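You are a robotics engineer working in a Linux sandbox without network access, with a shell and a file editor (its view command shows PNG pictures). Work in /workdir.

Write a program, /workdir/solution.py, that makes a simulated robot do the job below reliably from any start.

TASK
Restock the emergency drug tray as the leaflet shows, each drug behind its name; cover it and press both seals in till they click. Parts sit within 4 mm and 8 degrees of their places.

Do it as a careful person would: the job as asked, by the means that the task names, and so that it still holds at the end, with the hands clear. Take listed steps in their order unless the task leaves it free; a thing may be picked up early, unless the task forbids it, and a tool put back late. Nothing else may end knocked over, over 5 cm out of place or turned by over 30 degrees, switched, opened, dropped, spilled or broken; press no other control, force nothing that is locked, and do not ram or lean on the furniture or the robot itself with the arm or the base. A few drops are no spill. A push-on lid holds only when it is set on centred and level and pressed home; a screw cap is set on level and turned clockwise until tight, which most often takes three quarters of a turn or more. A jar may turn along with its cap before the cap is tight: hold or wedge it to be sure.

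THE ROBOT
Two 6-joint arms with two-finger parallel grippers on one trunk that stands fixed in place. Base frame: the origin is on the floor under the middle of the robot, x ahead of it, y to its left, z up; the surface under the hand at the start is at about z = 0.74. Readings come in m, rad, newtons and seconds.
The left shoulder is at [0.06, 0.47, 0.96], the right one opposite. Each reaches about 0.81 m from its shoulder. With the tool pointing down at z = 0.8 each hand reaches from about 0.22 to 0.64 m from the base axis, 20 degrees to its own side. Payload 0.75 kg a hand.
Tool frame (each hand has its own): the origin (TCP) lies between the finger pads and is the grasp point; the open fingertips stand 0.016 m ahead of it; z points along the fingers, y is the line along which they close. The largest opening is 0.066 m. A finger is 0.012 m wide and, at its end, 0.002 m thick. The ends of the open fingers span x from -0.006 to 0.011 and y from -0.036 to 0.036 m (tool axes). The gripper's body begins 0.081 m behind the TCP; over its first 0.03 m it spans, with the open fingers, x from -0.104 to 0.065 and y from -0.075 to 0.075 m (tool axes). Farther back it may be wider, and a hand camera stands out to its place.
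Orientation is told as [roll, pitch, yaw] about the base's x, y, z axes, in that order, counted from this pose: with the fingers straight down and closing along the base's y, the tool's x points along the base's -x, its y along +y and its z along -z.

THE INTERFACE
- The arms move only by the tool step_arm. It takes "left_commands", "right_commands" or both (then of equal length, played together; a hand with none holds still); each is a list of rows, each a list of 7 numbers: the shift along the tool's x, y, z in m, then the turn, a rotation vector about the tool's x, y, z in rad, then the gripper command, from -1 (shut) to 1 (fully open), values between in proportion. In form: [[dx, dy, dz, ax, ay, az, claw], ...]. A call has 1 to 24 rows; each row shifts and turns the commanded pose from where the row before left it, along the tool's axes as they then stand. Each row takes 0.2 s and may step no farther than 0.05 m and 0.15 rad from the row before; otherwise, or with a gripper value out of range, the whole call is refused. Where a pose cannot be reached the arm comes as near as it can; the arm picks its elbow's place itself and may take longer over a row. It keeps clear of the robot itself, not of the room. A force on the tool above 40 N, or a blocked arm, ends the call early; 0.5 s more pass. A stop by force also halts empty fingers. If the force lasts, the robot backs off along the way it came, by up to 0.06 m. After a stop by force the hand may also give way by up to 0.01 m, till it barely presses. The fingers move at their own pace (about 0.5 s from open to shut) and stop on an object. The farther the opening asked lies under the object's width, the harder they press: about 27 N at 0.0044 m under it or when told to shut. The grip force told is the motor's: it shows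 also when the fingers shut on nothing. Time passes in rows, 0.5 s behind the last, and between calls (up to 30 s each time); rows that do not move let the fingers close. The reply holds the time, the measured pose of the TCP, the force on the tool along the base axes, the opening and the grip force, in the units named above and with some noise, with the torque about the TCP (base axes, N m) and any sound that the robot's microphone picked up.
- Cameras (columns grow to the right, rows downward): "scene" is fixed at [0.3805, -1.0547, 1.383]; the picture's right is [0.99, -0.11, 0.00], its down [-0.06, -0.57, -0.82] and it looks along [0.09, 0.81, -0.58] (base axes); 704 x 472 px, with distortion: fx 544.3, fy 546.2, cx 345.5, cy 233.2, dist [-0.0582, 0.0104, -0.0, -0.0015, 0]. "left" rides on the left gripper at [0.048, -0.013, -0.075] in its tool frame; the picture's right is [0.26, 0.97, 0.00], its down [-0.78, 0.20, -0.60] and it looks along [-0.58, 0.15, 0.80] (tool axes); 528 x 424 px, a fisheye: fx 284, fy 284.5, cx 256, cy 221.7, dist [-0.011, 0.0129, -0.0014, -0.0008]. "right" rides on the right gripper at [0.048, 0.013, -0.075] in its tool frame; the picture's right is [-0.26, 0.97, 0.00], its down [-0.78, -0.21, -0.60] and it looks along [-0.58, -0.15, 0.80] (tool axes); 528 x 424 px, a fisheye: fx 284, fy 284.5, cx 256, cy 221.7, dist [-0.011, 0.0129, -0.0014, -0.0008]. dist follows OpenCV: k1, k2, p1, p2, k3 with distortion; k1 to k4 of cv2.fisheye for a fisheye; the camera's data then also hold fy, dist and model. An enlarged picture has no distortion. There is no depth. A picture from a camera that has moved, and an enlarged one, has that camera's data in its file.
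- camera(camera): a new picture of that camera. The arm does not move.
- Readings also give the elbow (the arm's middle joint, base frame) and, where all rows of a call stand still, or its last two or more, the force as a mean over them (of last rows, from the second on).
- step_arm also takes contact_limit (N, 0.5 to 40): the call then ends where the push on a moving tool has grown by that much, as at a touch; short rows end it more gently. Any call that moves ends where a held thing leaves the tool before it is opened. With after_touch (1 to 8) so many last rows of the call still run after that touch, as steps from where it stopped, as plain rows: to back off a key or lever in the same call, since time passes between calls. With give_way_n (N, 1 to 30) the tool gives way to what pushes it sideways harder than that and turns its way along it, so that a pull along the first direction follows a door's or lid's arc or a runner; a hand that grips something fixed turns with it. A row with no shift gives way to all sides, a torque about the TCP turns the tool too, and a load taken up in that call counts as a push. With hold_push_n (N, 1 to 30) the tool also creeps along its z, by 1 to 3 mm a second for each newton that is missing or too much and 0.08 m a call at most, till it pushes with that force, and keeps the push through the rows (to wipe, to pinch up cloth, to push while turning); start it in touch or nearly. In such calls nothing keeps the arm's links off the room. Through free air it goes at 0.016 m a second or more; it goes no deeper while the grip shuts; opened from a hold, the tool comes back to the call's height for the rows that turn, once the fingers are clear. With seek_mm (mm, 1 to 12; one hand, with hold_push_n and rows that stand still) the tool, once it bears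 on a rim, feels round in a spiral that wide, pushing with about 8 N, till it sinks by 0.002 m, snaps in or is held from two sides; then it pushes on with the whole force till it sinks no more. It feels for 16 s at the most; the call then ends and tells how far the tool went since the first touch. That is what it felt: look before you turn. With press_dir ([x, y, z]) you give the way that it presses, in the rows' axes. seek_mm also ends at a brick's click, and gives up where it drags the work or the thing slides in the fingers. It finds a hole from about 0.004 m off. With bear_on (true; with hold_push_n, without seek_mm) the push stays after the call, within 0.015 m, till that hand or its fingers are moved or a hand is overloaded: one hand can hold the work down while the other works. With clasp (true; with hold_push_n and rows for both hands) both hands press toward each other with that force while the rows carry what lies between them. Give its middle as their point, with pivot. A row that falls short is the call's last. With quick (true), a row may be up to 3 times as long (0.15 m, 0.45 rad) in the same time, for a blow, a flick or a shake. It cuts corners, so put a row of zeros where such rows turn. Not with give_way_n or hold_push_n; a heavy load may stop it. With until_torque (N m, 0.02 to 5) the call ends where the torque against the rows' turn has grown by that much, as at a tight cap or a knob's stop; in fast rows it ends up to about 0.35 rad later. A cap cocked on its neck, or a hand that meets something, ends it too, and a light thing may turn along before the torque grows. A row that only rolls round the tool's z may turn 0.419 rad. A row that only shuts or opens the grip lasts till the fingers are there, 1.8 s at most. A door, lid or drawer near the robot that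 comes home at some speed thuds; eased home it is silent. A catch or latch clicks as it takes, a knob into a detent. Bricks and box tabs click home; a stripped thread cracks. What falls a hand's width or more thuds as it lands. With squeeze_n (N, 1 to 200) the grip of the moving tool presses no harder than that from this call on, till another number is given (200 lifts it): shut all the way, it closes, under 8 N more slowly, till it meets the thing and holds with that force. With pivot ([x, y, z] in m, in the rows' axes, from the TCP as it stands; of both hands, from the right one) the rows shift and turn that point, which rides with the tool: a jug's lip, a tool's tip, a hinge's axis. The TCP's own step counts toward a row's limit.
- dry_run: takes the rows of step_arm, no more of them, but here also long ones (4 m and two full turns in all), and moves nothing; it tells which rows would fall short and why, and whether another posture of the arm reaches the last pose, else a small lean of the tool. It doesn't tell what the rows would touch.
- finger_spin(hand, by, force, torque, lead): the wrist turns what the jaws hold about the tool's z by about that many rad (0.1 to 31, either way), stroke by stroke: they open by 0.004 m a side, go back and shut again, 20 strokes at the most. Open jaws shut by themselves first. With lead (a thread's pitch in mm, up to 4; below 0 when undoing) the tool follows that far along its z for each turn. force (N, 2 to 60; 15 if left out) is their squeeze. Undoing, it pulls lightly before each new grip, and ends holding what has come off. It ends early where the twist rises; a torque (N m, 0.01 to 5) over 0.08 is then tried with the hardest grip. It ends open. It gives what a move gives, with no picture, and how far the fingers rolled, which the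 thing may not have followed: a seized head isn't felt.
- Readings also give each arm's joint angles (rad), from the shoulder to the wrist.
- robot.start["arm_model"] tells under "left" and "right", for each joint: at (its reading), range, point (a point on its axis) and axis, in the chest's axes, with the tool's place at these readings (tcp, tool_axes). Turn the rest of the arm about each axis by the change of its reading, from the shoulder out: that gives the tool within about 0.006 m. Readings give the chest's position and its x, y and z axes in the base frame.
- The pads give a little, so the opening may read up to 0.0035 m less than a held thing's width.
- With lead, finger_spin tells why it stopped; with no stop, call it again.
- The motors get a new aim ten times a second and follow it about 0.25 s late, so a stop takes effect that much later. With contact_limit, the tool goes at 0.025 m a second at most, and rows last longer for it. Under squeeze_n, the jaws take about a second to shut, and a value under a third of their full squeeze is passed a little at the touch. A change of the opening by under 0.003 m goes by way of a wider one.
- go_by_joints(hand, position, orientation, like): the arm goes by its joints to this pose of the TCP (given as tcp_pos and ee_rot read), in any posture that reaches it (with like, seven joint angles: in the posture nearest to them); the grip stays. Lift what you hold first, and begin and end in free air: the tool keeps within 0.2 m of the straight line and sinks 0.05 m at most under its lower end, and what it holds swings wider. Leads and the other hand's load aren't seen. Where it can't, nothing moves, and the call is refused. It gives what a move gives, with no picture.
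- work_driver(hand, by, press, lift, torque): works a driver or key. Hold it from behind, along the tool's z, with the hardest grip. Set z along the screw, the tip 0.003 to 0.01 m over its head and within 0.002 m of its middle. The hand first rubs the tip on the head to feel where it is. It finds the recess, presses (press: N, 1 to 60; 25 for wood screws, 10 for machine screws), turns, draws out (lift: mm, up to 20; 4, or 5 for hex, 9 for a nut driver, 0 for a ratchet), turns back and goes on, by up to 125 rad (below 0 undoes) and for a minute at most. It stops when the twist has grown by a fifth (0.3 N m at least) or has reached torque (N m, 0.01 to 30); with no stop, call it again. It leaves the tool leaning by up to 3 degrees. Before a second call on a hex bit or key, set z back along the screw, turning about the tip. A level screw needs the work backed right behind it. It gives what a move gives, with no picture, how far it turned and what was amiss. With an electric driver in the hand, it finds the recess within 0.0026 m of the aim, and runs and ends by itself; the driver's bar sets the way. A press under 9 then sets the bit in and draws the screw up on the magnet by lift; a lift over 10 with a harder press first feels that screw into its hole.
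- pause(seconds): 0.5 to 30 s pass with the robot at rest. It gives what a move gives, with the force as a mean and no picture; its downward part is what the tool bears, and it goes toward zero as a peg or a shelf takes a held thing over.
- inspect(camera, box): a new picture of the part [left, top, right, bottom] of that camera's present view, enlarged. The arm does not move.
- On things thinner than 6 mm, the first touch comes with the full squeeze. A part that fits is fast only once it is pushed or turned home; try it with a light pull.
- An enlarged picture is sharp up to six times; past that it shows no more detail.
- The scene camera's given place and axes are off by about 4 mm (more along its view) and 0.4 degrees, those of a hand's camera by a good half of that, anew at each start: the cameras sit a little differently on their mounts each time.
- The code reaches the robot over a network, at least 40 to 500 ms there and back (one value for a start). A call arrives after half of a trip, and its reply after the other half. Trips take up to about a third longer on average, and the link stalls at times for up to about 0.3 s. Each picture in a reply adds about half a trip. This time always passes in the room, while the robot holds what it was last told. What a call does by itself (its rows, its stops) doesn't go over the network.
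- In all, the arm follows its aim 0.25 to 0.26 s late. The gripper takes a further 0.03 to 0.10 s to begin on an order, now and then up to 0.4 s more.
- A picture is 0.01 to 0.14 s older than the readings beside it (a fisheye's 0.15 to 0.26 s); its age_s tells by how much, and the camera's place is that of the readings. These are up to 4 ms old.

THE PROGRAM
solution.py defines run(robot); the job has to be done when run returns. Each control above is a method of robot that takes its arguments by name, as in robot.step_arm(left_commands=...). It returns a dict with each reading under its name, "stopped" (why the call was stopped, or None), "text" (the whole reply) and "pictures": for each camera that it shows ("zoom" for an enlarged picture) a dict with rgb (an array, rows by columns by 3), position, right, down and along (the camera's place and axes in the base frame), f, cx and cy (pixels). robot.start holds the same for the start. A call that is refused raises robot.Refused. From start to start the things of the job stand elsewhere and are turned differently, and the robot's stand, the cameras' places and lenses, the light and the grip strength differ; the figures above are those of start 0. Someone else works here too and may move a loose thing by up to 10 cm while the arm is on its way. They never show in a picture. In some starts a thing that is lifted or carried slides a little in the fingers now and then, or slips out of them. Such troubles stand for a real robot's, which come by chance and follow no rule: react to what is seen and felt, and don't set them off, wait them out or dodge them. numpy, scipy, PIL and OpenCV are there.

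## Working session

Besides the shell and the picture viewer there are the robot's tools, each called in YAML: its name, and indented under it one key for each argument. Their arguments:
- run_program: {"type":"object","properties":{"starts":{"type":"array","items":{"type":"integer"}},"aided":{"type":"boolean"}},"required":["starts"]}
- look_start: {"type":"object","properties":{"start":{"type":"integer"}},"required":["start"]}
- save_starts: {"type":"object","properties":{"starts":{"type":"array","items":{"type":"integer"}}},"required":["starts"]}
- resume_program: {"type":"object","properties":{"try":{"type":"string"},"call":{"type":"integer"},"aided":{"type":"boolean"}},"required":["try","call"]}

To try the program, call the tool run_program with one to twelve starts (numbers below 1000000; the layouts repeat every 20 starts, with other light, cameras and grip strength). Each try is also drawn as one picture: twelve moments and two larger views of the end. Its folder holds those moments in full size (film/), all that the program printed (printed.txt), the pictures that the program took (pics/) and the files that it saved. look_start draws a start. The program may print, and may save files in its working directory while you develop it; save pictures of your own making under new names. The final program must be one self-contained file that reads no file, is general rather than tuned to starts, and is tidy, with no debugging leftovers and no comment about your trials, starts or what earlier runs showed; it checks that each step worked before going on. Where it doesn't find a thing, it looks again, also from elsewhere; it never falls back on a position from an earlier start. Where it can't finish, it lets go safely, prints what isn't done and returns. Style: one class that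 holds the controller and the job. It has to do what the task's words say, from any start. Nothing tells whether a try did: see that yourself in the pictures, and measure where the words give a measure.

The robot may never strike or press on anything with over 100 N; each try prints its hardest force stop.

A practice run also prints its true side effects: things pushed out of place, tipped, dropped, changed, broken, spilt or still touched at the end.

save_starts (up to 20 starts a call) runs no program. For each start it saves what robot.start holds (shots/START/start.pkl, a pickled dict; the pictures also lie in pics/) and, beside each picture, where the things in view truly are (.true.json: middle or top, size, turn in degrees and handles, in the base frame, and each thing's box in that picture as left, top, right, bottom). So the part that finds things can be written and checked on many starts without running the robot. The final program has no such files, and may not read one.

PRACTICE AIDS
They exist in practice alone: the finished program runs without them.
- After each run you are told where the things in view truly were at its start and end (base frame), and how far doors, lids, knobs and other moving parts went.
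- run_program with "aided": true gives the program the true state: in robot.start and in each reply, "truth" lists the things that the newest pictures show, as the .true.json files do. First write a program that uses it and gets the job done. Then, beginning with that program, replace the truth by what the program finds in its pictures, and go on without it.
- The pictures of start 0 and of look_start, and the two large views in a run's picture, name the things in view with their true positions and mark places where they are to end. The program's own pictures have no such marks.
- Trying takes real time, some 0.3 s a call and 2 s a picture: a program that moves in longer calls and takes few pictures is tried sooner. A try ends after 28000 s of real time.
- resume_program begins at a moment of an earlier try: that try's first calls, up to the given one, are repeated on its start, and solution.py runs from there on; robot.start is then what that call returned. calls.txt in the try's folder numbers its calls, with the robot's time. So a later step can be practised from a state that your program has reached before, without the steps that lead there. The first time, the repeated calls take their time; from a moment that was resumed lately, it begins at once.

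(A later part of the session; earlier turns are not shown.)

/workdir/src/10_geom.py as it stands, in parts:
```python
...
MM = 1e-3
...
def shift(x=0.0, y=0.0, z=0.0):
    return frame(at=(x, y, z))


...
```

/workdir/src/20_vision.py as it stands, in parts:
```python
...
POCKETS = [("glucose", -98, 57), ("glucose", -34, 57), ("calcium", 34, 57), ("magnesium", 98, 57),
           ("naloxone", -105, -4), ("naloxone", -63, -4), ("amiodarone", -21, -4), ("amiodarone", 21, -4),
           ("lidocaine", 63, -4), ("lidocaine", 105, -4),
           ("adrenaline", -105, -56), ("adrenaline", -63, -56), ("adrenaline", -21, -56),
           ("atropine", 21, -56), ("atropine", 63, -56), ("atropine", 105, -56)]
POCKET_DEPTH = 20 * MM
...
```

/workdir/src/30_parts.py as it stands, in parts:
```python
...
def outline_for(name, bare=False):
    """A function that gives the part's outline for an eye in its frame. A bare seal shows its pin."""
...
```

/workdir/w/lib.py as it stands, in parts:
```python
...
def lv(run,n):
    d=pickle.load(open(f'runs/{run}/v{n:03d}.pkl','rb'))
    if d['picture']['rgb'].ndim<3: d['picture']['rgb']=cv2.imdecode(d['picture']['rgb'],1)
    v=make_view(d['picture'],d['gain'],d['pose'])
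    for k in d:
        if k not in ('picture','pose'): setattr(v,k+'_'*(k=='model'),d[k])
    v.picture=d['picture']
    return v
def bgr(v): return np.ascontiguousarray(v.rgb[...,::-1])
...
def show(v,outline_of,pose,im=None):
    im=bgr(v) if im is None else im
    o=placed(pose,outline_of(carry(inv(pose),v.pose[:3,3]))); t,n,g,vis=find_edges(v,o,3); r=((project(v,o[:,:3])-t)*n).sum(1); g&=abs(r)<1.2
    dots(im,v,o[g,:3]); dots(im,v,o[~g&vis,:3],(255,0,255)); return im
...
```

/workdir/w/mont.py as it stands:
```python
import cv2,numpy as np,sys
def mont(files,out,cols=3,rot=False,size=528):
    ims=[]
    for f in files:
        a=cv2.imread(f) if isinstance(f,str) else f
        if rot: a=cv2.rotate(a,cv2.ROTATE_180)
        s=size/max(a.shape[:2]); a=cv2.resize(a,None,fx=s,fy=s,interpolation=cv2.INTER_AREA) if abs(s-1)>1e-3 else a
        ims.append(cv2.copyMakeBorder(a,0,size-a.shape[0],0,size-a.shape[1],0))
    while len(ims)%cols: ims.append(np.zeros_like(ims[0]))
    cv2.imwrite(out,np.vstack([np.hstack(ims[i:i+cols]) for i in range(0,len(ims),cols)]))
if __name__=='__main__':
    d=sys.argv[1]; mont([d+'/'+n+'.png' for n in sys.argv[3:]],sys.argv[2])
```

```bash
cd /workdir; sed -n 331,800p src/40_ctl.py
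```

```text
    def load_solids(self, hand):
        if hand.load and hand.load.name in SHAPES:
            return part_solids(Record(name=hand.load.name, pose=self.tool(hand) @ hand.hold))
        if hand.load or self.covered:
            return cover_screens(self.tool(hand) @ hand.hold if hand.load else self.cover)
        return []

    def match_tray(self, view, start, spread, reaches):
        """The tray's pose as this picture shows it, or None."""
        outline = np.vstack([NAME_OUTLINE] + [pocket_outline(*pocket) for pocket in POCKETS if pocket not in self.stocked]
                            + [lug_outline(carry(inv(start), view.pose[:3, 3]), end) for end in {-1, 1} - self.pinned])
        screens = [body for part in self.stocked_parts() for body in part_solids(part)] + self.load_solids(view.hand)
        found = fit(view, lambda eye: outline, start, spread, reaches, screens=screens, about=frame(
            start[:3, :3], carry(start, np.clip(carry(inv(start), view.tool[:3, 3]), [-0.13, -0.09, 0], [0.13, 0.09, 0]))))
        if found.count < 40 or found.share < 0.55:
            return None
        self.tray = yawed(yaw_of(found.pose), [*found.pose[:2, 3], FOAM])
        if self.covered:
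            self.cover = self.tray @ COVER_SEAT
        return found.pose

    def seek_tray(self, view):
        """Match the tray where it was last seen, or else anywhere in the picture."""
        def starts():
            if self.tray is not None:
                yield self.tray
            yield from find_pattern(view, NAME_PATCHES, FOAM, [0.48, -0.22], 0.34)

        for start in starts():
            rough = fit(view, lambda eye: NAME_OUTLINE, start, LOOSELY, (20, 14, 9, 6))
            pose = self.match_tray(view, rough.pose, LOOSELY, (6, 4, 3)) if rough.count > 60 else None
            if pose is not None:
                return pose
        return None

    def find_tray(self):
        for x, y, heading in ((0.47, -0.26, 0.1), (0.47, -0.14, 0.7), (0.47, -0.38, -0.3)):
            self.view_from(self.right, np.array([x, y, FOAM]), heading, 0.15, 0.30)
            if self.seek_tray(self.look(self.right)) is not None:
                return
        raise RuntimeError("the tray is not to be seen")

    def standing_in(self, view, name, depth):
        """The parts of this name that the picture shows upright, outside the tray."""
        found = []
        for start in spot(view, name, standing_poses(name)):
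            match = fit(view, outline_for(name), start, [4, 4, depth, 0.3, 0.3, 0.01 if SHAPES[name].is_round else 10],
                        (9, 6, 4, 3))
            place = match.pose[:3, 3]
            on_tray = gaps(np.r_[place[:2], TABLE + MM], tray_solids(self.tray)) < 0
            if match.share > (0.7 if name == "seal" else 0.6) and match.count > 30 and place[0] < 0.72 and not on_tray \
                    and all(np.linalg.norm(place - part.pose[:3, 3]) > 15 * MM for part in found):
                found.append(Record(name=name, pose=yawed(yaw_of(match.pose), place), share=match.share))
        return found

    def note(self, view, depth):
        """Enter the parts that the picture shows in the list of loose ones; gives their entries."""
        entries = []
        for part in (part for name in dict.fromkeys(self.wanted()) for part in self.standing_in(view, name, depth)):
            known = [old for old in self.loose if np.linalg.norm((old.pose - part.pose)[:2, 3]) < 14 * MM]
            if not known:
                self.loose.append(part)
                entries.append(part)
            elif known[0].name == part.name:
                turn = yaw_of(known[0].pose if SHAPES[part.name].is_round else part.pose)
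                known[0].pose = yawed(turn, part.pose[:3, 3])
                entries.append(known[0])
        return entries

    def wanted(self):
        return [pocket[0] for pocket in POCKETS if pocket not in self.stocked] + ["seal"] * (2 - len(self.pinned))

    def survey(self):
        """Look over the table until all the parts that are still wanted have been seen."""
        self.loose, self.relay, wanted = [], None, self.wanted()
        for side, (x, y), heading, tilt in STATIONS:
            self.view_from(self.hands[side], np.array([x, y, BOARD + 40 * MM]), heading, tilt, 0.27)
            view = self.look(self.hands[side], around([x, y, BOARD + 40 * MM], 0.1))
            self.note(view, 1)
            if all(sum(part.name == name for part in self.loose) >= wanted.count(name) for name in wanted):
                return

    def match_load(self, hand, view):
        """Find how the load now sits between the fingers."""
        outline_of, pad = hand.load.outline_of, view.tool @ frame(at=PAD)
        spread, best = [3, 0.5, 3, 0.6, 5, 0.6], None
        for x, z, pitch in [(0, 0, 0)] + [(x, z, pitch) for x in (0, -4, 4) for z in (0, 5, 10, 15) for pitch in (0, -12, 12)]:
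            start = pad @ twist([x * MM, 0, z * MM, 0, pitch * DEG, 0]) @ inv(pad) @ view.tool @ hand.hold
            found = fit(view, outline_of, start, spread, (16, 10, 6, 4, 3), about=pad)
            if best is None or found.count > best.count:
                best = found
            if best.share > 0.7:
                break
        if best.share < 0.45:
            raise RuntimeError(f"the {hand.load.name} cannot be made out between the fingers")
        hand.hold = inv(view.tool) @ best.pose

    # ------------------------------------------------------------ choosing how to hold things

    def obstacles(self, near, without=None):
        parts = [part for part in self.loose + self.stocked_parts()
                 if part is not without and np.linalg.norm((part.pose - near)[:2, 3]) < 0.2]
        solids = [body for part in parts for body in part_solids(part)] + [solid(np.eye(4), 9, 9, 0, BOARD)]
        return solids + (cover_solids(self.cover) if self.cover is not None else [])

    def effort(self, hand, tool, points, solids):
        """How awkward a pose of the tool is; endless where it is out of reach or too near something."""
        wrist = carry(tool, WRIST)
        arm = wrist - hand.chain.points[1]
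        reach = max(np.linalg.norm(arm), np.linalg.norm(arm + (self.ceiling + 30 * MM - tool[2, 3]) * UP))
        roll = abs(wrap(heading_of(tool) - self.azimuth(hand, wrist)))
        if not 0.22 < reach < REACH or roll > 2.75:
            return np.inf
        room = gaps(carry(tool, points), solids).min()
        return np.inf if room < 2 * MM else (4 * MM / room) ** 2 + 0.1 * roll + ramp(reach, REACH - 0.02, REACH) * 0.3

    def best_goal(self, hand, hold, width, goals):
        """Of the poses at which a part may be left, the easiest with this hold, and its effort."""
        points, solids = gripper_points(width + 7 * MM), self.obstacles(goals[0][1])
        return min(((extra + self.effort(hand, goal @ inv(hold), points, solids), goal) for extra, goal in goals),
                   key=lambda entry: entry[0])

    def best_hold(self, hand, part, goals):
        """The easiest hold that takes the part from where it stands to one of the goals, and its effort."""
        shape, is_seal = SHAPES[part.name], part.name == "seal"
        points, solids = gripper_points(shape.length + 13 * MM), self.obstacles(part.pose, part) + tray_solids(self.tray)
        turns = np.arange(-180, 180, 10) * DEG if shape.is_round else [0.0]
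        options = [(np.inf, None)]
        for tilt in np.arange(0.075, 0.95 if is_seal else 0.7, 0.075):
            holds = [inv(aimed(np.pi / 2 + turn, tilt, shape.grip * UP) @ frame(at=-PAD)) for turn in turns]
            costs = [self.effort(hand, part.pose @ inv(hold), points, solids) + 0.1 * turn ** 2 * (not is_seal)
                     for hold, turn in zip(holds, turns)]
            if np.isfinite(min(costs)):
                hold = holds[np.argmin(costs)]
                cost = min(costs) + self.best_goal(hand, hold, shape.length, goals)[0] + 3 * (tilt - 0.25) ** 2
                options.append((cost, hold))
        return min(options, key=lambda entry: entry[0])

    def best_pick(self, name, goals):
        """The effort, hand and part with which one of this name is best taken to one of the goals."""
        return min(((self.best_hold(hand, part, goals)[0], hand, part) for hand in self.hands.values()
                    for part in self.loose if part.name == name), key=lambda entry: entry[0])

    def on_tray(self, goals):
        return [(extra, self.tray @ goal) for extra, goal in goals]

    @staticmethod
    def spun(pose, cost_of_turn):
        return [(cost_of_turn * abs(turn), pose @ yawed(turn)) for turn in np.arange(-180, 180, 10) * DEG]

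    # ------------------------------------------------------------ handling parts

    def fetch(self, name, goals):
        """Get a part into a hand that can leave it at one of the goals, by way of the table if need be."""
        for _ in range(3):
            if not any(part.name == name for part in self.loose):
                raise RuntimeError(f"no {name} is to be seen")
            cost, hand, part = self.best_pick(name, goals)
            if cost < 1.8 or name == "seal":
                self.pick(hand, part, goals)
                return hand
            spots = self.free_spots()
            _, hand, part = self.best_pick(name, spots)
            self.pick(hand, part, spots)
            self.set_down(hand, spots)
        raise RuntimeError(f"no hand can take the {name} to its place")

    def pick(self, hand, part, goals):
        shape = SHAPES[part.name]
        hand.opening = shape.length + 13 * MM
        for _ in range(3):
            cost, hold = self.best_hold(hand, part, goals)
            if not np.isfinite(cost):
                raise RuntimeError(f"there is no way to take the {part.name}")
            self.travel(hand, part.pose @ inv(hold))
            view, before = self.look(hand, around(carry(part.pose, shape.height * UP), 55 * MM)), part.pose
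            if not any(entry is part for entry in self.note(view, 2)):
                raise RuntimeError(f"the {part.name} is no longer where it was")
            if np.linalg.norm((part.pose - before)[:2, 3]) < 7 * MM:
                break
        grasp = part.pose @ inv(hold)
        self.reach_down(hand, grasp, shape.height - shape.grip + 8 * MM)
        load = Record(name=part.name, outline_of=outline_for(part.name, True), foot=shape.foot, margin=0)
        self.seize(hand, load, part.pose, shape.length)
        self.loose = [other for other in self.loose if other is not part]
        self.go(hand, raised(self.tool(hand), 12 * MM - shape.foot), stride=7 * MM)

    def reach_down(self, hand, grasp, clear):
        self.go(hand, self.aloft(hand, raised(grasp, clear + 8 * MM)), raised(grasp, clear + 8 * MM), stride=20 * MM)
        self.home_in(hand, raised(grasp, clear), PAD, 1.2 * MM, 3)
        self.glide(hand, grasp, 7 * MM)

    def seize(self, hand, load, pose, width):
        self.grip(hand, 0)
        if not -4 * MM < self.gap(hand) - width < 2 * MM:
            self.grip(hand, width + 10 * MM)
            raise RuntimeError(f"the fingers did not close on the {load.name}")
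        load.held = self.gap(hand)
        hand.load, hand.hold = load, inv(self.tool(hand)) @ pose
        hand.hold[:3, 3] -= np.array([0, carry(hand.hold, carry(inv(hand.hold), PAD) * UP)[1], 0])

    def release(self, hand, room=8 * MM):
        held, hand.load = hand.load.held, None
        self.grip(hand, held + room)

    def look_at_load(self, hand, *points):
        pose = self.tool(hand) @ hand.hold
        size = 40 * MM if hand.load.name in SHAPES else 110 * MM
        return self.look(hand, np.vstack([around(carry(pose, hand.load.foot * UP), size),
                                          carry(self.tool(hand), [[0, 0, -30 * MM]]), *points]))

    def set_down(self, hand, goals):
        """Stand the load on the table."""
        name = hand.load.name
        goal = self.easiest(hand, goals)
        self.travel(hand, goal @ inv(hand.hold))
        self.go(hand, raised(goal, 12 * MM) @ inv(hand.hold), stride=20 * MM, wait=2)
        self.match_load(hand, self.look_at_load(hand))
        self.go(hand, raised(goal, -2 * MM) @ inv(hand.hold), stride=5 * MM)
        part = Record(name=name, pose=yawed(yaw_of(goal), [*(self.tool(hand) @ hand.hold)[:2, 3], TABLE]))
        self.release(hand)
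        self.loose.append(part)
        self.rise(hand)
        return part

    def free_spots(self):
        """Poses on bare table that both hands reach."""
        middle = np.array([0.34, -0.11, TABLE])
        if self.relay is None:
            self.view_from(self.left, middle, -1.1, 0.45, 0.25)
            view = self.look(self.left, around(middle, 0.11))
            self.note(view, 1)
            colours, places = top_view(view, middle, TABLE, 0.12, 3 * MM)
            bare = cv2.medianBlur((likeness(to_hsv(colours), BOARD_BLUE) < 0.5).astype(np.uint8), 3)
            self.relay = places, cv2.distanceTransform(bare, cv2.DIST_L2, 3) * 3 * MM
        places, room = self.relay
        solids = tray_solids(self.tray) + [body for part in self.loose for body in part_solids(part)]
        room = np.minimum(np.minimum(room + 15 * MM, gaps(places + 5 * MM * UP, solids)), 50 * MM)
        room = np.where(places[..., 0] > 0.303, room - 0.15 * np.linalg.norm(places - [0.3, -0.09, TABLE], axis=2), -1)
        return self.spun(yawed(-np.pi / 2, places.reshape(-1, 3)[room.argmax()]), 0.2)

    def insert(self, hand, goals, depth, entry, clear):
        """Lower the load into the tray until it is entry deep; gives the goal it goes to and the tool's pose there.

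        The goals are poses in the tray's frame, and they lie depth below the mouth.
        """
        foot = hand.load.foot * UP
        for offset in np.array([-0.7, -2, 0.7, -0.7, -3.3, 2]) * MM:
            goal = inv(self.tray) @ self.easiest(hand, self.on_tray(goals))
            self.travel(hand, self.tray @ goal @ inv(hand.hold))
            view = self.look_at_load(hand, around((self.tray @ goal)[:3, 3], 70 * MM))
            self.match_load(hand, view)
            tray = self.match_tray(view, self.tray, [4, 4, 2, 0.5, 0.5, 1.5], (16, 10, 6, 4, 3))
            if tray is None:
                self.find_tray()
                continue
            goal = inv(self.tray) @ self.easiest(hand, self.on_tray(goals))
            self.go(hand, self.aloft(hand, tray @ goal @ inv(hand.hold)),
                    raised(tray @ goal, depth + clear + 5 * MM) @ inv(hand.hold), stride=15 * MM, wait=2)
            view = self.look_at_load(hand)
            self.match_load(hand, view)
            closer = self.match_tray(view, tray, [1.5, 1.5, 1, 0.2, 0.2, 0.2], (10, 6, 4, 3))
            seat = (tray if closer is None else closer) @ goal @ inv(hand.hold)
            seat = frame(at=yawed(heading_of(seat))[:3, 0] * offset) @ seat
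            self.home_in(hand, raised(seat, depth + clear), carry(hand.hold, foot), 0.7 * MM, 5)
            self.glide(hand, raised(seat, depth - entry))
            if (self.tool(hand) - seat)[2, 3] < depth - entry + 3 * MM:
                return goal, seat
        raise RuntimeError(f"the {hand.load.name} does not go into its place")

    def easiest(self, hand, goals):
        cost, goal = self.best_goal(hand, hand.hold, hand.load.held, goals)
        if not np.isfinite(cost):
            raise RuntimeError(f"the {hand.load.name} cannot be put in its place as it is held")
        return goal

    def stock(self, pocket):
        name, x, y = pocket
        slot = shift(x * MM, y * MM, -POCKET_DEPTH)
        goals = self.spun(slot, 0.15) if SHAPES[name].is_round else [(0.0, slot)]
        hand = self.fetch(name, self.on_tray(goals))
        goal, seat = self.insert(hand, goals, POCKET_DEPTH, 7 * MM, 2.5 * MM)
        self.glide(hand, raised(seat, -MM))
        self.release(hand)
        self.stocked[pocket] = goal
        self.rise(hand)

    # ------------------------------------------------------------ the cover

    def match_cover(self, view, starts, spread):
        for start in starts:
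            found = fit(view, cover_outline, start, spread, (24, 16, 10, 6, 4, 3))
            if found.count > 60 and found.share > 0.55:
                return found.pose
        return None

    def find_cover(self):
        stations = [(0.44, -0.575, -0.2), (0.44, -0.48, 0.0), (0.42, -0.66, -0.5), (0.54, -0.57, 0.3)]
        stations.insert(0 if self.cover_rest is not None else 4, (*self.tray[:2, 3], 0.3))
        for x, y, heading in stations:
            self.view_from(self.right, np.array([x, y, BOARD + COVER_HEIGHT]), heading, 0.1, 0.27)
            view = self.look(self.right, around([x, y, BOARD + COVER_HEIGHT], 0.17))
            pose = self.match_cover(view, spot_cover(view, [x, y]), [15, 15, 15, 3, 3, 8])
            if pose is not None:
                self.cover = yawed(wrap(yaw_of(pose), np.pi), pose[:3, 3])
                return
        raise RuntimeError("the cover is not to be seen")

    def pick_cover(self):
        hand, hold = self.right, inv(aimed(0, 0.1, 12 * MM * UP) @ frame(at=-PAD))
        hand.opening = 34 * MM
        self.travel(hand, raised(self.cover, 50 * MM) @ inv(hold))
        view = self.look(hand, around(self.cover[:3, 3], 75 * MM))
        pose = self.match_cover(view, [self.cover], [4, 4, 2, 3, 3, 2])
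        if pose is None:
            raise RuntimeError("the cover is no longer where it was")
        self.cover = yawed(yaw_of(pose), pose[:3, 3])
        self.reach_down(hand, self.cover @ inv(hold), 20 * MM)
        load = Record(name="cover", outline_of=cover_outline, foot=-COVER_HEIGHT, margin=25 * MM)
        self.seize(hand, load, self.cover, 16 * MM)
        self.cover_rest, self.cover = self.cover, None
        self.go(hand, raised(self.tool(hand), 25 * MM), stride=7 * MM)

    def put_cover(self):
        hand, skirt = self.right, COVER_HEIGHT - COVER_SEAT[2, 3]
        if not hand.load:
            self.find_cover()
            self.pick_cover()
        _, seat = self.insert(hand, [(0.0, COVER_SEAT), (0.0, COVER_SEAT @ yawed(np.pi))], skirt, 10 * MM, 4 * MM)
        self.glide(hand, raised(seat, -3 * MM))
        self.release(hand, 45 * MM)
        self.cover, self.ceiling = self.tray @ COVER_SEAT, FOAM + 105 * MM
        self.go(hand, raised(seat, 60 * MM), stride=20 * MM, straight=True)
        if not self.cover_sits():
            raise RuntimeError("the cover does not sit on the tray")

    def cover_sits(self):
        self.covered = True
        self.view_from(self.right, carry(self.tray, COVER_SEAT[:3, 3]), self.azimuth(self.right, self.tray[:3, 3]), 0.1, 0.24)
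        view = self.look(self.right, around(carry(self.tray, COVER_SEAT[:3, 3]), 0.16))
        tray = self.seek_tray(view)
        cover = None if tray is None else self.match_cover(view, [tray @ COVER_SEAT], [6, 6, 10, 3, 3, 3])
        self.covered = cover is not None and np.abs(
            carry(inv(tray @ COVER_SEAT) @ cover, around([0, 0, 0], 0.1)) - around([0, 0, 0], 0.1)).max() < 4.5 * MM
        return self.covered

    # ------------------------------------------------------------ the seals

    def put_seal(self, end):
        goals = self.spun(shift(end * LUG, 0, SEAL_SEAT + 8 * MM), 0)
        hand = self.fetch("seal", self.on_tray(goals))
        goal, seat = self.insert(hand, goals, 12 * MM, 10 * MM, 2.5 * MM)
        self.glide(hand, raised(seat, -2 * MM))
        self.release(hand, 10 * MM)
        self.pinned.add(end)
        self.rise(hand)

    def press_seal(self, end):
        top = SEAL_SEAT + SHAPES["seal"].height
        points, solids = gripper_points(0), cover_solids(self.cover)

        def pressing(place, heading, tilt):
            return aimed(heading, tilt, place) @ shift(-(4 + 4 * ramp(tilt, 0, 0.05)) * MM, 0, -TIP)

        place = carry(self.tray, [end * (LUG + MM), 0, top])
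        cost, hand, tool = min(((self.effort(hand, tool, points, solids) + 8 * tilt, hand, tool)
                                for hand in self.hands.values() for tilt in np.arange(0, 0.9, 0.05)
                                for tool in (pressing(place, heading, tilt) for heading in np.arange(-180, 180, 10) * DEG)),
                               key=lambda entry: entry[0])
        hand.opening = 0
        self.travel(hand, tool)
        before = self.tray
        self.seal_height(hand, end)
        tool = self.tray @ inv(before) @ tool
        if np.linalg.norm((self.tray - before)[:2, 3]) > 10 * MM:
            raise RuntimeError("the tray is no longer where it was")
        self.reach_down(hand, raised(tool, 5 * MM), 15 * MM)
        for force in (12, 17, 22, 27):
            heard = self.bear_down(hand, force)["text"]
            if "snap" in heard or "click" in heard:
                break
        self.go(hand, raised(tool, 20 * MM), stride=12 * MM, straight=True)
        self.rise(hand, 2)
        if self.seal_height(hand, end) > 1.8 * MM:
            raise RuntimeError("a seal did not click home")
        self.sealed.add(end)

    def seal_height(self, hand, end):
        """How far the seal stands above its seat."""
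        view = self.look(hand, around(carry(self.tray, [end * 125 * MM, 0, 10 * MM]), 70 * MM))
        tray = self.match_tray(view, self.tray, [4, 4, 2, 0.5, 0.5, 1.5], (16, 10, 6, 4, 3))
        if tray is None:
            self.find_tray()
            raise RuntimeError("the tray is no longer where it was")
        seat = tray @ shift(end * LUG, 0, SEAL_SEAT)
        found = fit(view, outline_for("seal"), raised(seat, 2 * MM), [0.5, 0.5, 5, 1, 1, 0.01], (16, 10, 6, 4, 3))
        if found.share < 0.5:
            self.pinned.discard(end)
            raise RuntimeError("a seal is not in its lug")
        return (found.pose - seat)[2, 3]

    # ------------------------------------------------------------ the job

    def check_tray(self):
        """See which pockets hold their drug, seated."""
        self.right.opening = OPEN
        self.view_from(self.right, carry(self.tray, [0, 65 * MM, 45 * MM]), yaw_of(self.tray) + np.pi / 2, 0.3, 0.24)
        view = self.look(self.right, around(raised(self.tray, 30 * MM)[:3, 3], 0.14))
        tray = self.seek_tray(view)
        if tray is None:
            self.find_tray()
            raise RuntimeError("the tray is no longer where it was")
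        slots = {pocket: shift(pocket[1] * MM, pocket[2] * MM, -POCKET_DEPTH) for pocket in POCKETS}
        solids = {pocket: part_solids(Record(name=pocket[0], pose=tray @ slots[pocket])) for pocket in self.stocked}
        self.stocked = {pocket: slot for pocket, slot in slots.items() if self.sits(
            view, pocket[0], tray @ slot, [body for other in solids if other != pocket for body in solids[other]])}

    def sits(self, view, name, pose, screens):
        found = fit(view, outline_for(name), pose, [1, 1, 1, 2, 2, 0.01 if SHAPES[name].is_round else 2], (8, 5, 3),
                    screens=screens)
        top = SHAPES[name].height * UP
        return found.share > 0.45 and np.linalg.norm(carry(found.pose, top) - carry(pose, top)) < 4.5 * MM

    def free_hands(self):
        for hand in self.hands.values():
            if hand.load and hand.load.name != "cover":
                self.rise(hand)
                self.set_down(hand, self.free_spots())

    def fill_tray(self):
        for pocket in POCKETS:
            if pocket not in self.stocked:
                self.stock(pocket)
        self.check_tray()
        if len(self.stocked) < len(POCKETS):
            raise RuntimeError("not every drug sits in its pocket")
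        self.filled = True

    def work(self):
        """Take the job on from wherever it stands."""
        self.free_hands()
        if not self.calibrated:
            self.calibrate()
        elif not self.filled:
            self.check_tray()
        if not self.filled:
            self.survey()
            self.fill_tray()
        if not self.covered:
            self.put_cover()
        if len(self.pinned) < 2:
            self.survey()
        for end in (-1, 1):
            if end not in self.pinned:
                self.put_seal(end)
            if end not in self.sealed:
                self.press_seal(end)

    def run(self):
        for _ in range(4):
            try:
                self.work()
                break
            except (RuntimeError, self.robot.Refused) as trouble:
                self.report(trouble)
        for hand in self.hands.values():
            self.park(hand)

    def report(self, trouble):
        print("Trouble:", trouble)
```

```bash
cd /workdir; cat w/dev.py w/full.py w/lib.py w/res.py w/sum.sh
```

```text
import pickle, time, functools, traceback, sys
DEV0 = sys._getframe().f_lineno
np.set_printoptions(linewidth=220, suppress=True, precision=2)
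_fit = fit
FITS = []
def fit(view, outline_of, start, spread, reaches=(8, 4, 3), about=None, screens=()):
    f = _fit(view, outline_of, start, spread, reaches, about, screens); FITS.append(f); return f
def mm(p): return (np.asarray(p)*1e3).round(1)
def tw(a, b): e = untwist(inv(a) @ b); return f"{mm(e[:3])} {(e[3:]/DEG).round(1)}"
class Dev(Restocker):
    n = 0; calls = 0; truth = None; log = []; T0 = time.time()
    out = open('out.txt', 'w')
    def say(self, *a): print(f"[{self.calls:3d} t{self.state['t']:.0f} v{self.n}]", *a, flush=True, file=self.out)
    def view_of(self, hand, picture):
        v = super().view_of(hand, picture); self.n += 1; self.calls += picture is not hand.lens
        p = dict(picture); p['rgb'] = cv2.imencode('.png', np.asarray(p['rgb']))[1]
        pickle.dump(dict(picture=p, pose=v.pose, gain=hand.gain, side=hand.side, tool=v.tool, angles=v.angles, state={k: x for k, x in self.state.items() if k not in ('pictures', 'truth')}, model=hand.model, mount=hand.mount, hold=hand.hold if hand.load else None, load=hand.load and hand.load.name,
                         opening=self.state[hand.side + '_opening'], truth=Dev.truth, tray=self.tray, cover=self.cover, stocked=dict(self.stocked), loose=[(q.name, q.pose) for q in self.loose]), open(f'v{self.n:03d}.pkl', 'wb'))
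        return v
    def take(self, reply):
        r = super().take(reply); self.calls += reply is not self.robot.start
        self.log.append(dict({k: v for k, v in reply.items() if k not in ('pictures', 'truth')}, call=self.calls,
            **{s: dict(q=h.angles.copy(), cmd=h.command.copy(), tool=self.tool(h), lag=h.lag.copy(), lead=h.lead.copy()) for s, h in self.hands.items()}))
        self.log[-1]['snap'] = self.snap()
        extra = [l for l in reply.get('text', '').split('\n') if l and not l.startswith(('t:', 'left_', 'right_', 'chest', 'left joints allow', 'right joints allow'))]
        if reply.get('stopped') or extra: self.say('NOTE', reply.get('stopped'), extra)
        return r
    def snap(self):
        def hand(h):
            o = {k: v for k, v in vars(h).items() if k not in ('chain', 'lens', 'load')}
            o['load'] = h.load and {k: v for k, v in vars(h.load).items() if k != 'outline_of'}
            return o
        return pickle.dumps(dict({k: v for k, v in vars(self).items() if k not in ('robot', 'state', 'hands', 'left', 'right', 'relay')}, hands={s: hand(h) for s, h in self.hands.items()}))
    def report(self, trouble):
        self.say('TROUBLE', trouble, '|', ' '.join(f.name for f in traceback.extract_tb(trouble.__traceback__) if f.lineno < DEV0)); self.scene(f'tr{self.calls}', [.47, -.15, .76], 150)
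        pickle.dump(self.log, open('log.pkl', 'wb'))
    def sits(self, view, name, pose, screens):
        r = super().sits(view, name, pose, screens); f = FITS[-1]; self.sit.append(f'{name[:2]}{f.share:.2f}/{np.linalg.norm(carry(f.pose, SHAPES[name].height*UP)-carry(pose, SHAPES[name].height*UP))*1e3:.1f}' + '!' * (not r)); return r
    def check_tray(self):
        self.sit = []; super().check_tray(); self.say('check', *self.sit)
    def seal_height(self, hand, end):
        try: r = super().seal_height(hand, end)
        finally: self.say('seal', end, hand.side, FITS[-1].count, round(FITS[-1].share, 2), mm(carry(inv(self.tray), FITS[-1].pose[:3, 3])))
        return r
    def cover_sits(self):
        r = super().cover_sits(); self.say('cover sits', r, mm(carry(inv(self.tray), FITS[-1].pose[:3, 3]))); return r
    def done(self):
        pickle.dump(self.log, open('log.pkl', 'wb')); self.say('real', round(time.time()-self.T0), 'cpu', round(time.process_time()))
    def solve_models(self, sights):
        r = super().solve_models(sights); self.say('sight', sights[-1].hand.side, FITS[-1].count, round(FITS[-1].share, 2), 'res', round(r, 1)); return r
    def calibrate(self):
        super().calibrate()
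        for h in self.hands.values(): self.say(h.side, h.model[:6]/DEG, mm(h.model[6:9]), h.model[9:12]/DEG, mm(h.model[12:15]), h.model[15:]/DEG, 'seat', tw(np.eye(4), h.given_mount @ inv(h.mount)))
        self.say('tray', mm(self.tray[:3, 3]), round(yaw_of(self.tray)/DEG, 1))
    def survey(self):
        super().survey(); self.say('survey', ' '.join(f"{p.name[:4]}{(p.pose[:3,3]*1e3).round().astype(int).tolist()}" for p in self.loose))
    def home_in(self, hand, goal, point, *a):
        c = len(self.log)
        try: super().home_in(hand, goal, point, *a)
        finally: self.say('  home', *[mm(carry(l[hand.side]['tool'], point) - carry(goal, point)) for l in self.log[c:]])
    def glide(self, hand, goal, *a, **k):
        r = super().glide(hand, goal, *a, **k); p = carry(hand.hold, hand.load.foot*UP) if hand.load else PAD
        self.say('  glide', mm(carry(self.tool(hand), p) - carry(goal, p)), 'F', self.state[hand.side+'_contact_force']); return r
    def match_load(self, hand, view):
        h = hand.hold; n = len(FITS)
        try: super().match_load(hand, view)
        finally: f = max(FITS[n:], key=lambda f: f.count); self.say('  load', len(FITS)-n, f.count, round(f.share, 2), tw(h, hand.hold))
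    def match_tray(self, view, start, spread, reaches):
        r = super().match_tray(view, start, spread, reaches); f = FITS[-1]
        if spread is not LOOSELY: self.say('  tray', f.count, round(f.share, 2), tw(start, f.pose))
        return r
    def seize(self, hand, load, pose, width):
        t = self.tool(hand); super().seize(hand, load, pose, width)
        self.say('seize', hand.side, load.name, mm(pose[:3, 3]), 'tilt', round(np.arccos(-t[2, 2]), 2), 'head', round(heading_of(t), 2), 'gap', mm(self.gap(hand)), 'moved', mm((self.tool(hand)-t)[:3, 3]))
    def insert(self, hand, goal, *a):
        r = super().insert(hand, goal, *a); self.say('inserted', hand.load.name, 'head', round(heading_of(self.tool(hand)), 2)); return r
    def bear_down(self, hand, force):
        t = self.tool(hand); r = super().bear_down(hand, force); self.say('  bear', force, 'moved', mm((self.tool(hand)-t)[:3, 3]), 'at', mm(carry(inv(self.tray) @ self.tool(hand), [.006, 0, TIP])), 'F', self.state[hand.side+'_contact_force']); return r
    def match_cover(self, view, starts, spread):
        r = super().match_cover(view, starts, spread); f = FITS[-1]; self.say('  cover', f.count, round(f.share, 2), mm(f.pose[:3, 3]), (Rotation.from_matrix(f.pose[:3,:3]).as_euler('xyz')/DEG).round(1)); return r
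    def scene(self, name, X, half):
        v = make_view(self.robot.start['pictures']['scene'], 1, self.given_pose(self.robot.start['pictures']['scene'])); p = project(v, np.array(X))
        r = self.robot.inspect(camera='scene', box=[int(x) for x in (*(p-half), *(p+half))])['pictures']['zoom']; self.calls += 1; pickle.dump(r, open(name+'.pkl', 'wb'))
def begin(robot):
    real = robot
    class Spy:
        start = real.start
        def __getattr__(s, k):
            f = getattr(real, k)
            if k not in ('camera', 'inspect'): return f
            def g(**a):
                r = f(**a); Dev.truth = r.get('truth'); return r
            return g
    robot = Spy()
    if 'BLOB' not in globals():
        st = dict(robot.start); st.pop('truth', None); pickle.dump(st, open('start.pkl', 'wb'))
        return Dev(robot)
    import base64, zlib
    S = pickle.loads(zlib.decompress(base64.b64decode(BLOB))); now = robot.start
    class Rb:
        start = S['start']
        def __getattr__(s, k): return getattr(robot, k)
    pickle.dump(S['start'], open('start.pkl', 'wb'))
    d = Dev(Rb()); snap = pickle.loads(S['snap'])
    for s, h in snap.pop('hands').items():
        vars(d.hands[s]).update(h)
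        if h['load']: d.hands[s].load = Record(**h['load'], outline_of=cover_outline if h['load']['name'] == 'cover' else outline_for(h['load']['name'], True))
    vars(d).update(snap); d.calls -= 1; d.take(dict(now)); return d
def run(robot):
    d = begin(robot)
    try: d.run()
    except Exception: traceback.print_exc(file=d.out)
    finally: d.done()
import sys,json,pickle,time,glob,os
sys.path.insert(0,'w')
exec(''.join(open(f).read() for f in sorted(glob.glob('src/[123]*.py'))))
from mont import mont
np.set_printoptions(linewidth=200,suppress=True,precision=2)
def lv(run,n):
    d=pickle.load(open(f'runs/{run}/v{n:03d}.pkl','rb'))
    if d['picture']['rgb'].ndim<3: d['picture']['rgb']=cv2.imdecode(d['picture']['rgb'],1)
    v=make_view(d['picture'],d['gain'],d['pose'])
    for k in d:
        if k not in ('picture','pose'): setattr(v,k+'_'*(k=='model'),d[k])
    v.picture=d['picture']
    return v
def bgr(v): return np.ascontiguousarray(v.rgb[...,::-1])
def dots(im,v,X,col=(0,255,0),r=10):
    for p in project(v,X):
        if abs(p).max()<2000: cv2.circle(im,(int(p[0]*16),int(p[1]*16)),r,col,-1,cv2.LINE_AA,4)
    return im
def show(v,outline_of,pose,im=None):
    im=bgr(v) if im is None else im
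    o=placed(pose,outline_of(carry(inv(pose),v.pose[:3,3]))); t,n,g,vis=find_edges(v,o,3); r=((project(v,o[:,:3])-t)*n).sum(1); g&=abs(r)<1.2
    dots(im,v,o[g,:3]); dots(im,v,o[~g&vis,:3],(255,0,255)); return im
def dimfit(views, make, p0, sig, reaches=(8,5,3,3), per_view=0.5e-3):
    """make(p, eye_world, k) -> world outline. Each view also gets a free small shift."""
    p0=np.array(p0,float); n=len(p0); x=np.zeros(n+3*len(views)); sig=np.r_[sig,[per_view]*(3*len(views))]
    def outl(x,k,counts=None):
        v=views[k]; o=make(p0+x[:n]*sig[:n], v.pose[:3,3], k).copy(); o[:,:3]+=x[n+3*k:n+3*k+3]*per_view; return o
    for reach in reaches:
        F=[]
        for k,v in enumerate(views):
            o=outl(x,k); t,nn,g,vis=find_edges(v,o,reach); F.append((t,nn,g,len(o)))
        def res(x):
            r=[]
            for k,v in enumerate(views):
                o=outl(x,k); t,nn,g,L=F[k]
                assert len(o)==L
                r.append((((project(v,o[:,:3])-t)*nn).sum(1))[g])
            return np.r_[np.concatenate(r)/0.5, x]
        s=least_squares(res,x,loss='cauchy',f_scale=max(1,reach/2)); x=s.x
    r=res(x)[:-len(x)]*0.5
    cov=np.linalg.inv(s.jac.T@s.jac)
    print('n',len(r),'in',(abs(r)<1).sum(),'rms',np.sqrt(np.mean(r[abs(r)<1.5]**2)).round(2))
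    return p0+x[:n]*sig[:n], np.sqrt(np.diag(cov))[:n]*sig[:n], [outl(x,k) for k in range(len(views))]
def showo(v,o,im=None):
    im=bgr(v) if im is None else im
    t,n,g,vis=find_edges(v,o,3); r=((project(v,o[:,:3])-t)*n).sum(1); g&=abs(r)<1.2
    dots(im,v,o[g,:3]); dots(im,v,o[~g&vis,:3],(255,0,255)); return im
def narc(m,r,tone,a,b,n=24,sign=1,up=None):
    an=a+(b-a)*(np.arange(n)+.5)/n; o=np.c_[np.cos(an),np.sin(an),np.zeros(n)]
    return edge(np.asarray(m)+r*o,np.cross(UP,o),sign*o if up is None else up,tone)
def nline(a,b,out,tone,n=10):
    a,b=np.array(a,float),np.array(b,float); return edge(a+(b-a)*((np.arange(n)+.5)/n)[:,None],unit(b-a),out,tone)
def ncyl(c,eye,r,lo,hi,tone,parts):
    e=eye-np.r_[c[:2],0]; tw=np.arctan2(e[1],e[0]); h=np.arccos(min(r/np.hypot(*e[:2]),1)); P=[]; c=np.r_[c[:2],0]
    if 'top' in parts: P.append(narc(c+hi*UP,r,tone,tw+h,tw+2*np.pi-h))
    if 'foot' in parts: P.append(narc(c+lo*UP,r,tone,tw-h*.9,tw+h*.9,up=-UP))
    if 'brim' in parts: P.append(narc(c+hi*UP,r,tone,tw-h*.9,tw+h*.9,up=UP))
    if 'sides' in parts:
        for a in (tw-h,tw+h):
            o=np.array([np.cos(a),np.sin(a),0]); P.append(nline(c+r*o+lo*UP,c+r*o+hi*UP,o,tone,6))
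    return np.vstack(P)
def ray(v,px):
    f=(np.array(px,float)-v.centre)/v.focal
    if v.model=='fisheye':
        r=np.linalg.norm(f); a=r
        for _ in range(10): a=r/fisheye_gain(a,v.dist)
        d=np.r_[f/r*np.sin(a),np.cos(a)]
    else: d=unit(np.r_[f,1])
    return v.pose[:3,:3]@d
def tri(*vp):
    A=np.zeros((3,3)); b=np.zeros(3)
    for v,p in vp:
        d=ray(v,p); M=np.eye(3)-np.outer(d,d); A+=M; b+=M@v.pose[:3,3]
    X=np.linalg.solve(A,b); return X,[np.linalg.norm(project(v,X)-p).round(1) for v,p in vp]
def onz(v,p,z):
    d=ray(v,p); return v.pose[:3,3]+d*(z-v.pose[2,3])/d[2]
def start_view(s,side):
    st=pickle.load(open(f'shots/{s}/start.pkl','rb')); pic=st['pictures'][side]
    T=frame(Rotation.from_euler('xyz',st[side+'_ee_rot']).as_matrix()@DOWNWARD,st[side+'_tcp_pos'])
    P=frame(Rotation.from_matrix(np.array([pic['right'],pic['down'],pic['along']]).T).as_matrix(),pic['position'])
    v=make_view(pic,white_balance(pic['rgb']),P); v.tool=T; v.opening=st[side+'_opening']; return v
# usage: python3 w/res.py RUN CALL SCRIPT : solution.py that resumes with the controller's state of that call
import sys,pickle,base64,glob,zlib
run,call,script=sys.argv[1],int(sys.argv[2]),sys.argv[3]
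log=pickle.load(open(f'runs/{run}/log.pkl','rb'))
st=[l for l in log if l['call']<=call and 'snap' in l][-1]
print('state of call',st['call'])
blob=base64.b64encode(zlib.compress(pickle.dumps(dict(snap=st['snap'],start=pickle.load(open(f'runs/{run}/start.pkl','rb')))))).decode()
open('solution.py','w').write(''.join(open(f).read() for f in sorted(glob.glob('src/[1-9]*.py')))+open('w/dev.py').read()+f'\nBLOB="{blob}"\n'+open(f'w/{script}.py').read())
for d in runs/$1*; do echo == $d; grep -E "TROUBLE|NOTE|check|cover sits|bear|Error|real|\] seal" $d/out.txt | cut -c1-${2:-230}; done
```

View /workdir/start0/pics/000_scene.png

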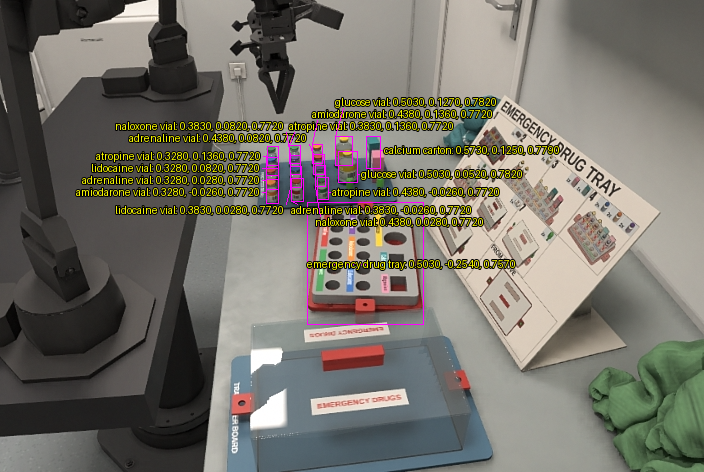

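```bash
cd /workdir; for d in runs/017_start*; do echo $d; grep -E "check" $d/out.txt | head -1 | cut -c1-260; done; ls runs/017_start27 | head -5; ls runs/017_start27 | tail -12
```

```text
runs/017_start27
[414 t746 v69] check gl0.72/2.5 gl0.54/2.3 ca1.00/0.9 ma0.80/1.2 na0.88/4.2 na0.88/2.2 am0.84/1.1 am1.00/1.3 li0.79/2.3 li0.86/2.1 ad0.00/0.0! ad0.00/0.0! ad0.59/1.4 at0.82/1.8 at0.92/2.0 at0.80/2.4
runs/017_start28
[431 t782 v69] check gl0.71/2.8 gl0.62/1.3 ca0.97/1.2 ma0.75/0.9 na0.77/3.1 na0.86/2.0 am0.96/1.5 am1.00/1.5 li0.75/2.7 li0.84/2.0 ad0.00/0.0! ad0.00/0.0! ad0.80/0.9 at0.76/1.7 at0.80/2.3 at0.78/3.4
runs/017_start29
[429 t756 v69] check gl0.64/4.2 gl0.58/1.8 ca1.00/1.3 ma0.80/0.9 na0.74/3.1 na0.90/1.9 am0.96/1.4 am1.00/1.3 li0.76/2.4 li0.82/1.7 ad0.00/0.0! ad0.00/0.0! ad0.68/0.4 at0.88/2.2 at0.90/2.4 at0.73/3.1
runs/017_start30
[173 t331 v37] check gl0.64/2.2 gl0.72/2.5 ca0.00/0.0! ma0.00/0.0! na0.00/0.0! na0.00/0.0! am0.00/0.0! am0.00/0.0! li0.00/0.0! li0.00/0.0! ad0.00/0.0! ad0.00/0.0! ad1.00/1.3 at0.00/0.0! at0.00/0.0! at0.00/0.0!
runs/017_start31
[418 t714 v71] check gl0.68/3.7 gl0.51/2.0 ca0.97/1.0 ma0.77/1.7 na0.90/3.8 na0.88/2.0 am0.98/1.2 am1.00/1.2 li0.79/2.1 li0.91/1.8 ad0.00/0.0! ad0.00/0.0! ad0.67/0.9 at0.90/3.1 at0.94/2.3 at0.80/2.1
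runs/017_start32
[400 t708 v67] check gl0.79/3.2 gl0.65/2.4 ca1.00/0.8 ma0.78/0.7 na0.83/2.4 na0.96/1.4 am0.98/0.7 am1.00/0.9 li0.92/2.1 li0.77/1.8 ad0.00/0.0! ad0.00/0.0! ad0.57/1.0 at0.79/1.0 at0.88/2.6 at0.82/3.8
runs/017_start33
[387 t726 v67] check gl0.69/3.2 gl0.71/2.3 ca1.00/1.0 ma0.78/1.4 na0.84/3.6 na0.86/1.7 am0.86/0.8 am0.92/1.2 li0.79/2.4 li0.83/1.9 ad0.00/0.0! ad0.00/0.0! ad0.77/1.4 at0.69/1.1 at0.92/2.2 at0.72/3.5
runs/017_start34
[ 34 t74 v13] check gl0.00/0.0! gl0.00/0.0! ca0.00/0.0! ma0.00/0.0! na0.00/0.0! na0.00/0.0! am0.00/0.0! am0.00/0.0! li0.00/0.0! li0.00/0.0! ad0.00/0.0! ad0.00/0.0! ad1.00/1.5 at0.00/0.0! at0.00/0.0! at0.00/0.0!
calls.txt
film
film.png
log.pkl
out.txt
v097.pkl
v098.pkl
v099.pkl
v100.pkl
v101.pkl
v102.pkl
v103.pkl
v104.pkl
v105.pkl
v106.pkl
v107.pkl
v108.pkl
```

```bash
cd /workdir; for d in runs/017_start*; do echo $d $(ls $d | tr '\n' ' ' | cut -c1-300) $(ls $d/pics 2>/dev/null| wc -l); done; grep -n "check" runs/017_start27/out.txt | cut -c1-30; ls runs/015_start3 | wc -l; df -h . | tail -1
```

```text
runs/017_start27 calls.txt film film.png log.pkl out.txt pics printed.txt solution.py start.pkl tr414.pkl tr443.pkl tr472.pkl tr501.pkl v001.pkl v002.pkl v003.pkl v004.pkl v005.pkl v006.pkl v007.pkl v008.pkl v009.pkl v010.pkl v011.pkl v012.pkl v013.pkl v014.pkl v015.pkl v016.pkl v017.pkl v018.pkl v019.pkl v020.pkl v 228
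runs/017_start28 calls.txt film film.png log.pkl out.txt pics printed.txt solution.py start.pkl tr431.pkl tr460.pkl tr489.pkl tr518.pkl v001.pkl v002.pkl v003.pkl v004.pkl v005.pkl v006.pkl v007.pkl v008.pkl v009.pkl v010.pkl v011.pkl v012.pkl v013.pkl v014.pkl v015.pkl v016.pkl v017.pkl v018.pkl v019.pkl v020.pkl v 228
runs/017_start29 calls.txt film film.png log.pkl out.txt pics printed.txt solution.py start.pkl tr429.pkl tr458.pkl tr487.pkl tr516.pkl v001.pkl v002.pkl v003.pkl v004.pkl v005.pkl v006.pkl v007.pkl v008.pkl v009.pkl v010.pkl v011.pkl v012.pkl v013.pkl v014.pkl v015.pkl v016.pkl v017.pkl v018.pkl v019.pkl v020.pkl v 228
runs/017_start30 calls.txt film film.png log.pkl out.txt pics printed.txt solution.py start.pkl tr163.pkl tr490.pkl tr524.pkl tr570.pkl v001.pkl v002.pkl v003.pkl v004.pkl v005.pkl v006.pkl v007.pkl v008.pkl v009.pkl v010.pkl v011.pkl v012.pkl v013.pkl v014.pkl v015.pkl v016.pkl v017.pkl v018.pkl v019.pkl v020.pkl v 242
runs/017_start31 calls.txt film film.png log.pkl out.txt pics printed.txt solution.py start.pkl tr418.pkl tr447.pkl tr476.pkl tr505.pkl v001.pkl v002.pkl v003.pkl v004.pkl v005.pkl v006.pkl v007.pkl v008.pkl v009.pkl v010.pkl v011.pkl v012.pkl v013.pkl v014.pkl v015.pkl v016.pkl v017.pkl v018.pkl v019.pkl v020.pkl v 232
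runs/017_start32 calls.txt film film.png log.pkl out.txt pics printed.txt solution.py start.pkl tr400.pkl tr429.pkl tr458.pkl tr487.pkl v001.pkl v002.pkl v003.pkl v004.pkl v005.pkl v006.pkl v007.pkl v008.pkl v009.pkl v010.pkl v011.pkl v012.pkl v013.pkl v014.pkl v015.pkl v016.pkl v017.pkl v018.pkl v019.pkl v020.pkl v 224
runs/017_start33 calls.txt film film.png log.pkl out.txt pics printed.txt solution.py start.pkl tr387.pkl tr416.pkl tr445.pkl tr474.pkl v001.pkl v002.pkl v003.pkl v004.pkl v005.pkl v006.pkl v007.pkl v008.pkl v009.pkl v010.pkl v011.pkl v012.pkl v013.pkl v014.pkl v015.pkl v016.pkl v017.pkl v018.pkl v019.pkl v020.pkl v 224
runs/017_start34 calls.txt film film.png log.pkl out.txt pics printed.txt solution.py start.pkl tr154.pkl tr31.pkl tr404.pkl tr448.pkl v001.pkl v002.pkl v003.pkl v004.pkl v005.pkl v006.pkl v007.pkl v008.pkl v009.pkl v010.pkl v011.pkl v012.pkl v013.pkl v014.pkl v015.pkl v016.pkl v017.pkl v018.pkl v019.pkl v020.pkl v0 192
206:[414 t746 v69] check gl0.7
208:[417 t749 v70] check gl0.7
211:[446 t793 v83] check gl0.7
214:[475 t838 v96] check gl0.7
129
/dev/vda        252G  3.0G   79G   4% /
```

```bash
cd /workdir; cat > w/c1.py <<'E'
exec(open('w/lib.py').read())
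ims=[]
for run,n in (('017_start27',69),('017_start30',37)):
    v=lv(run,n); im=bgr(v)
    for name,x,y in POCKETS:
        show(v,outline_for(name),v.tray@shift(x*MM,y*MM,-POCKET_DEPTH),im)
    ims.append(cv2.resize(im,None,fx=800/im.shape[1],fy=800/im.shape[1])); print(im.shape)
cv2.imwrite('w/a.png',np.hstack(ims))
E
python3 w/c1.py
```

```text
(528, 528, 3)
(528, 528, 3)
```

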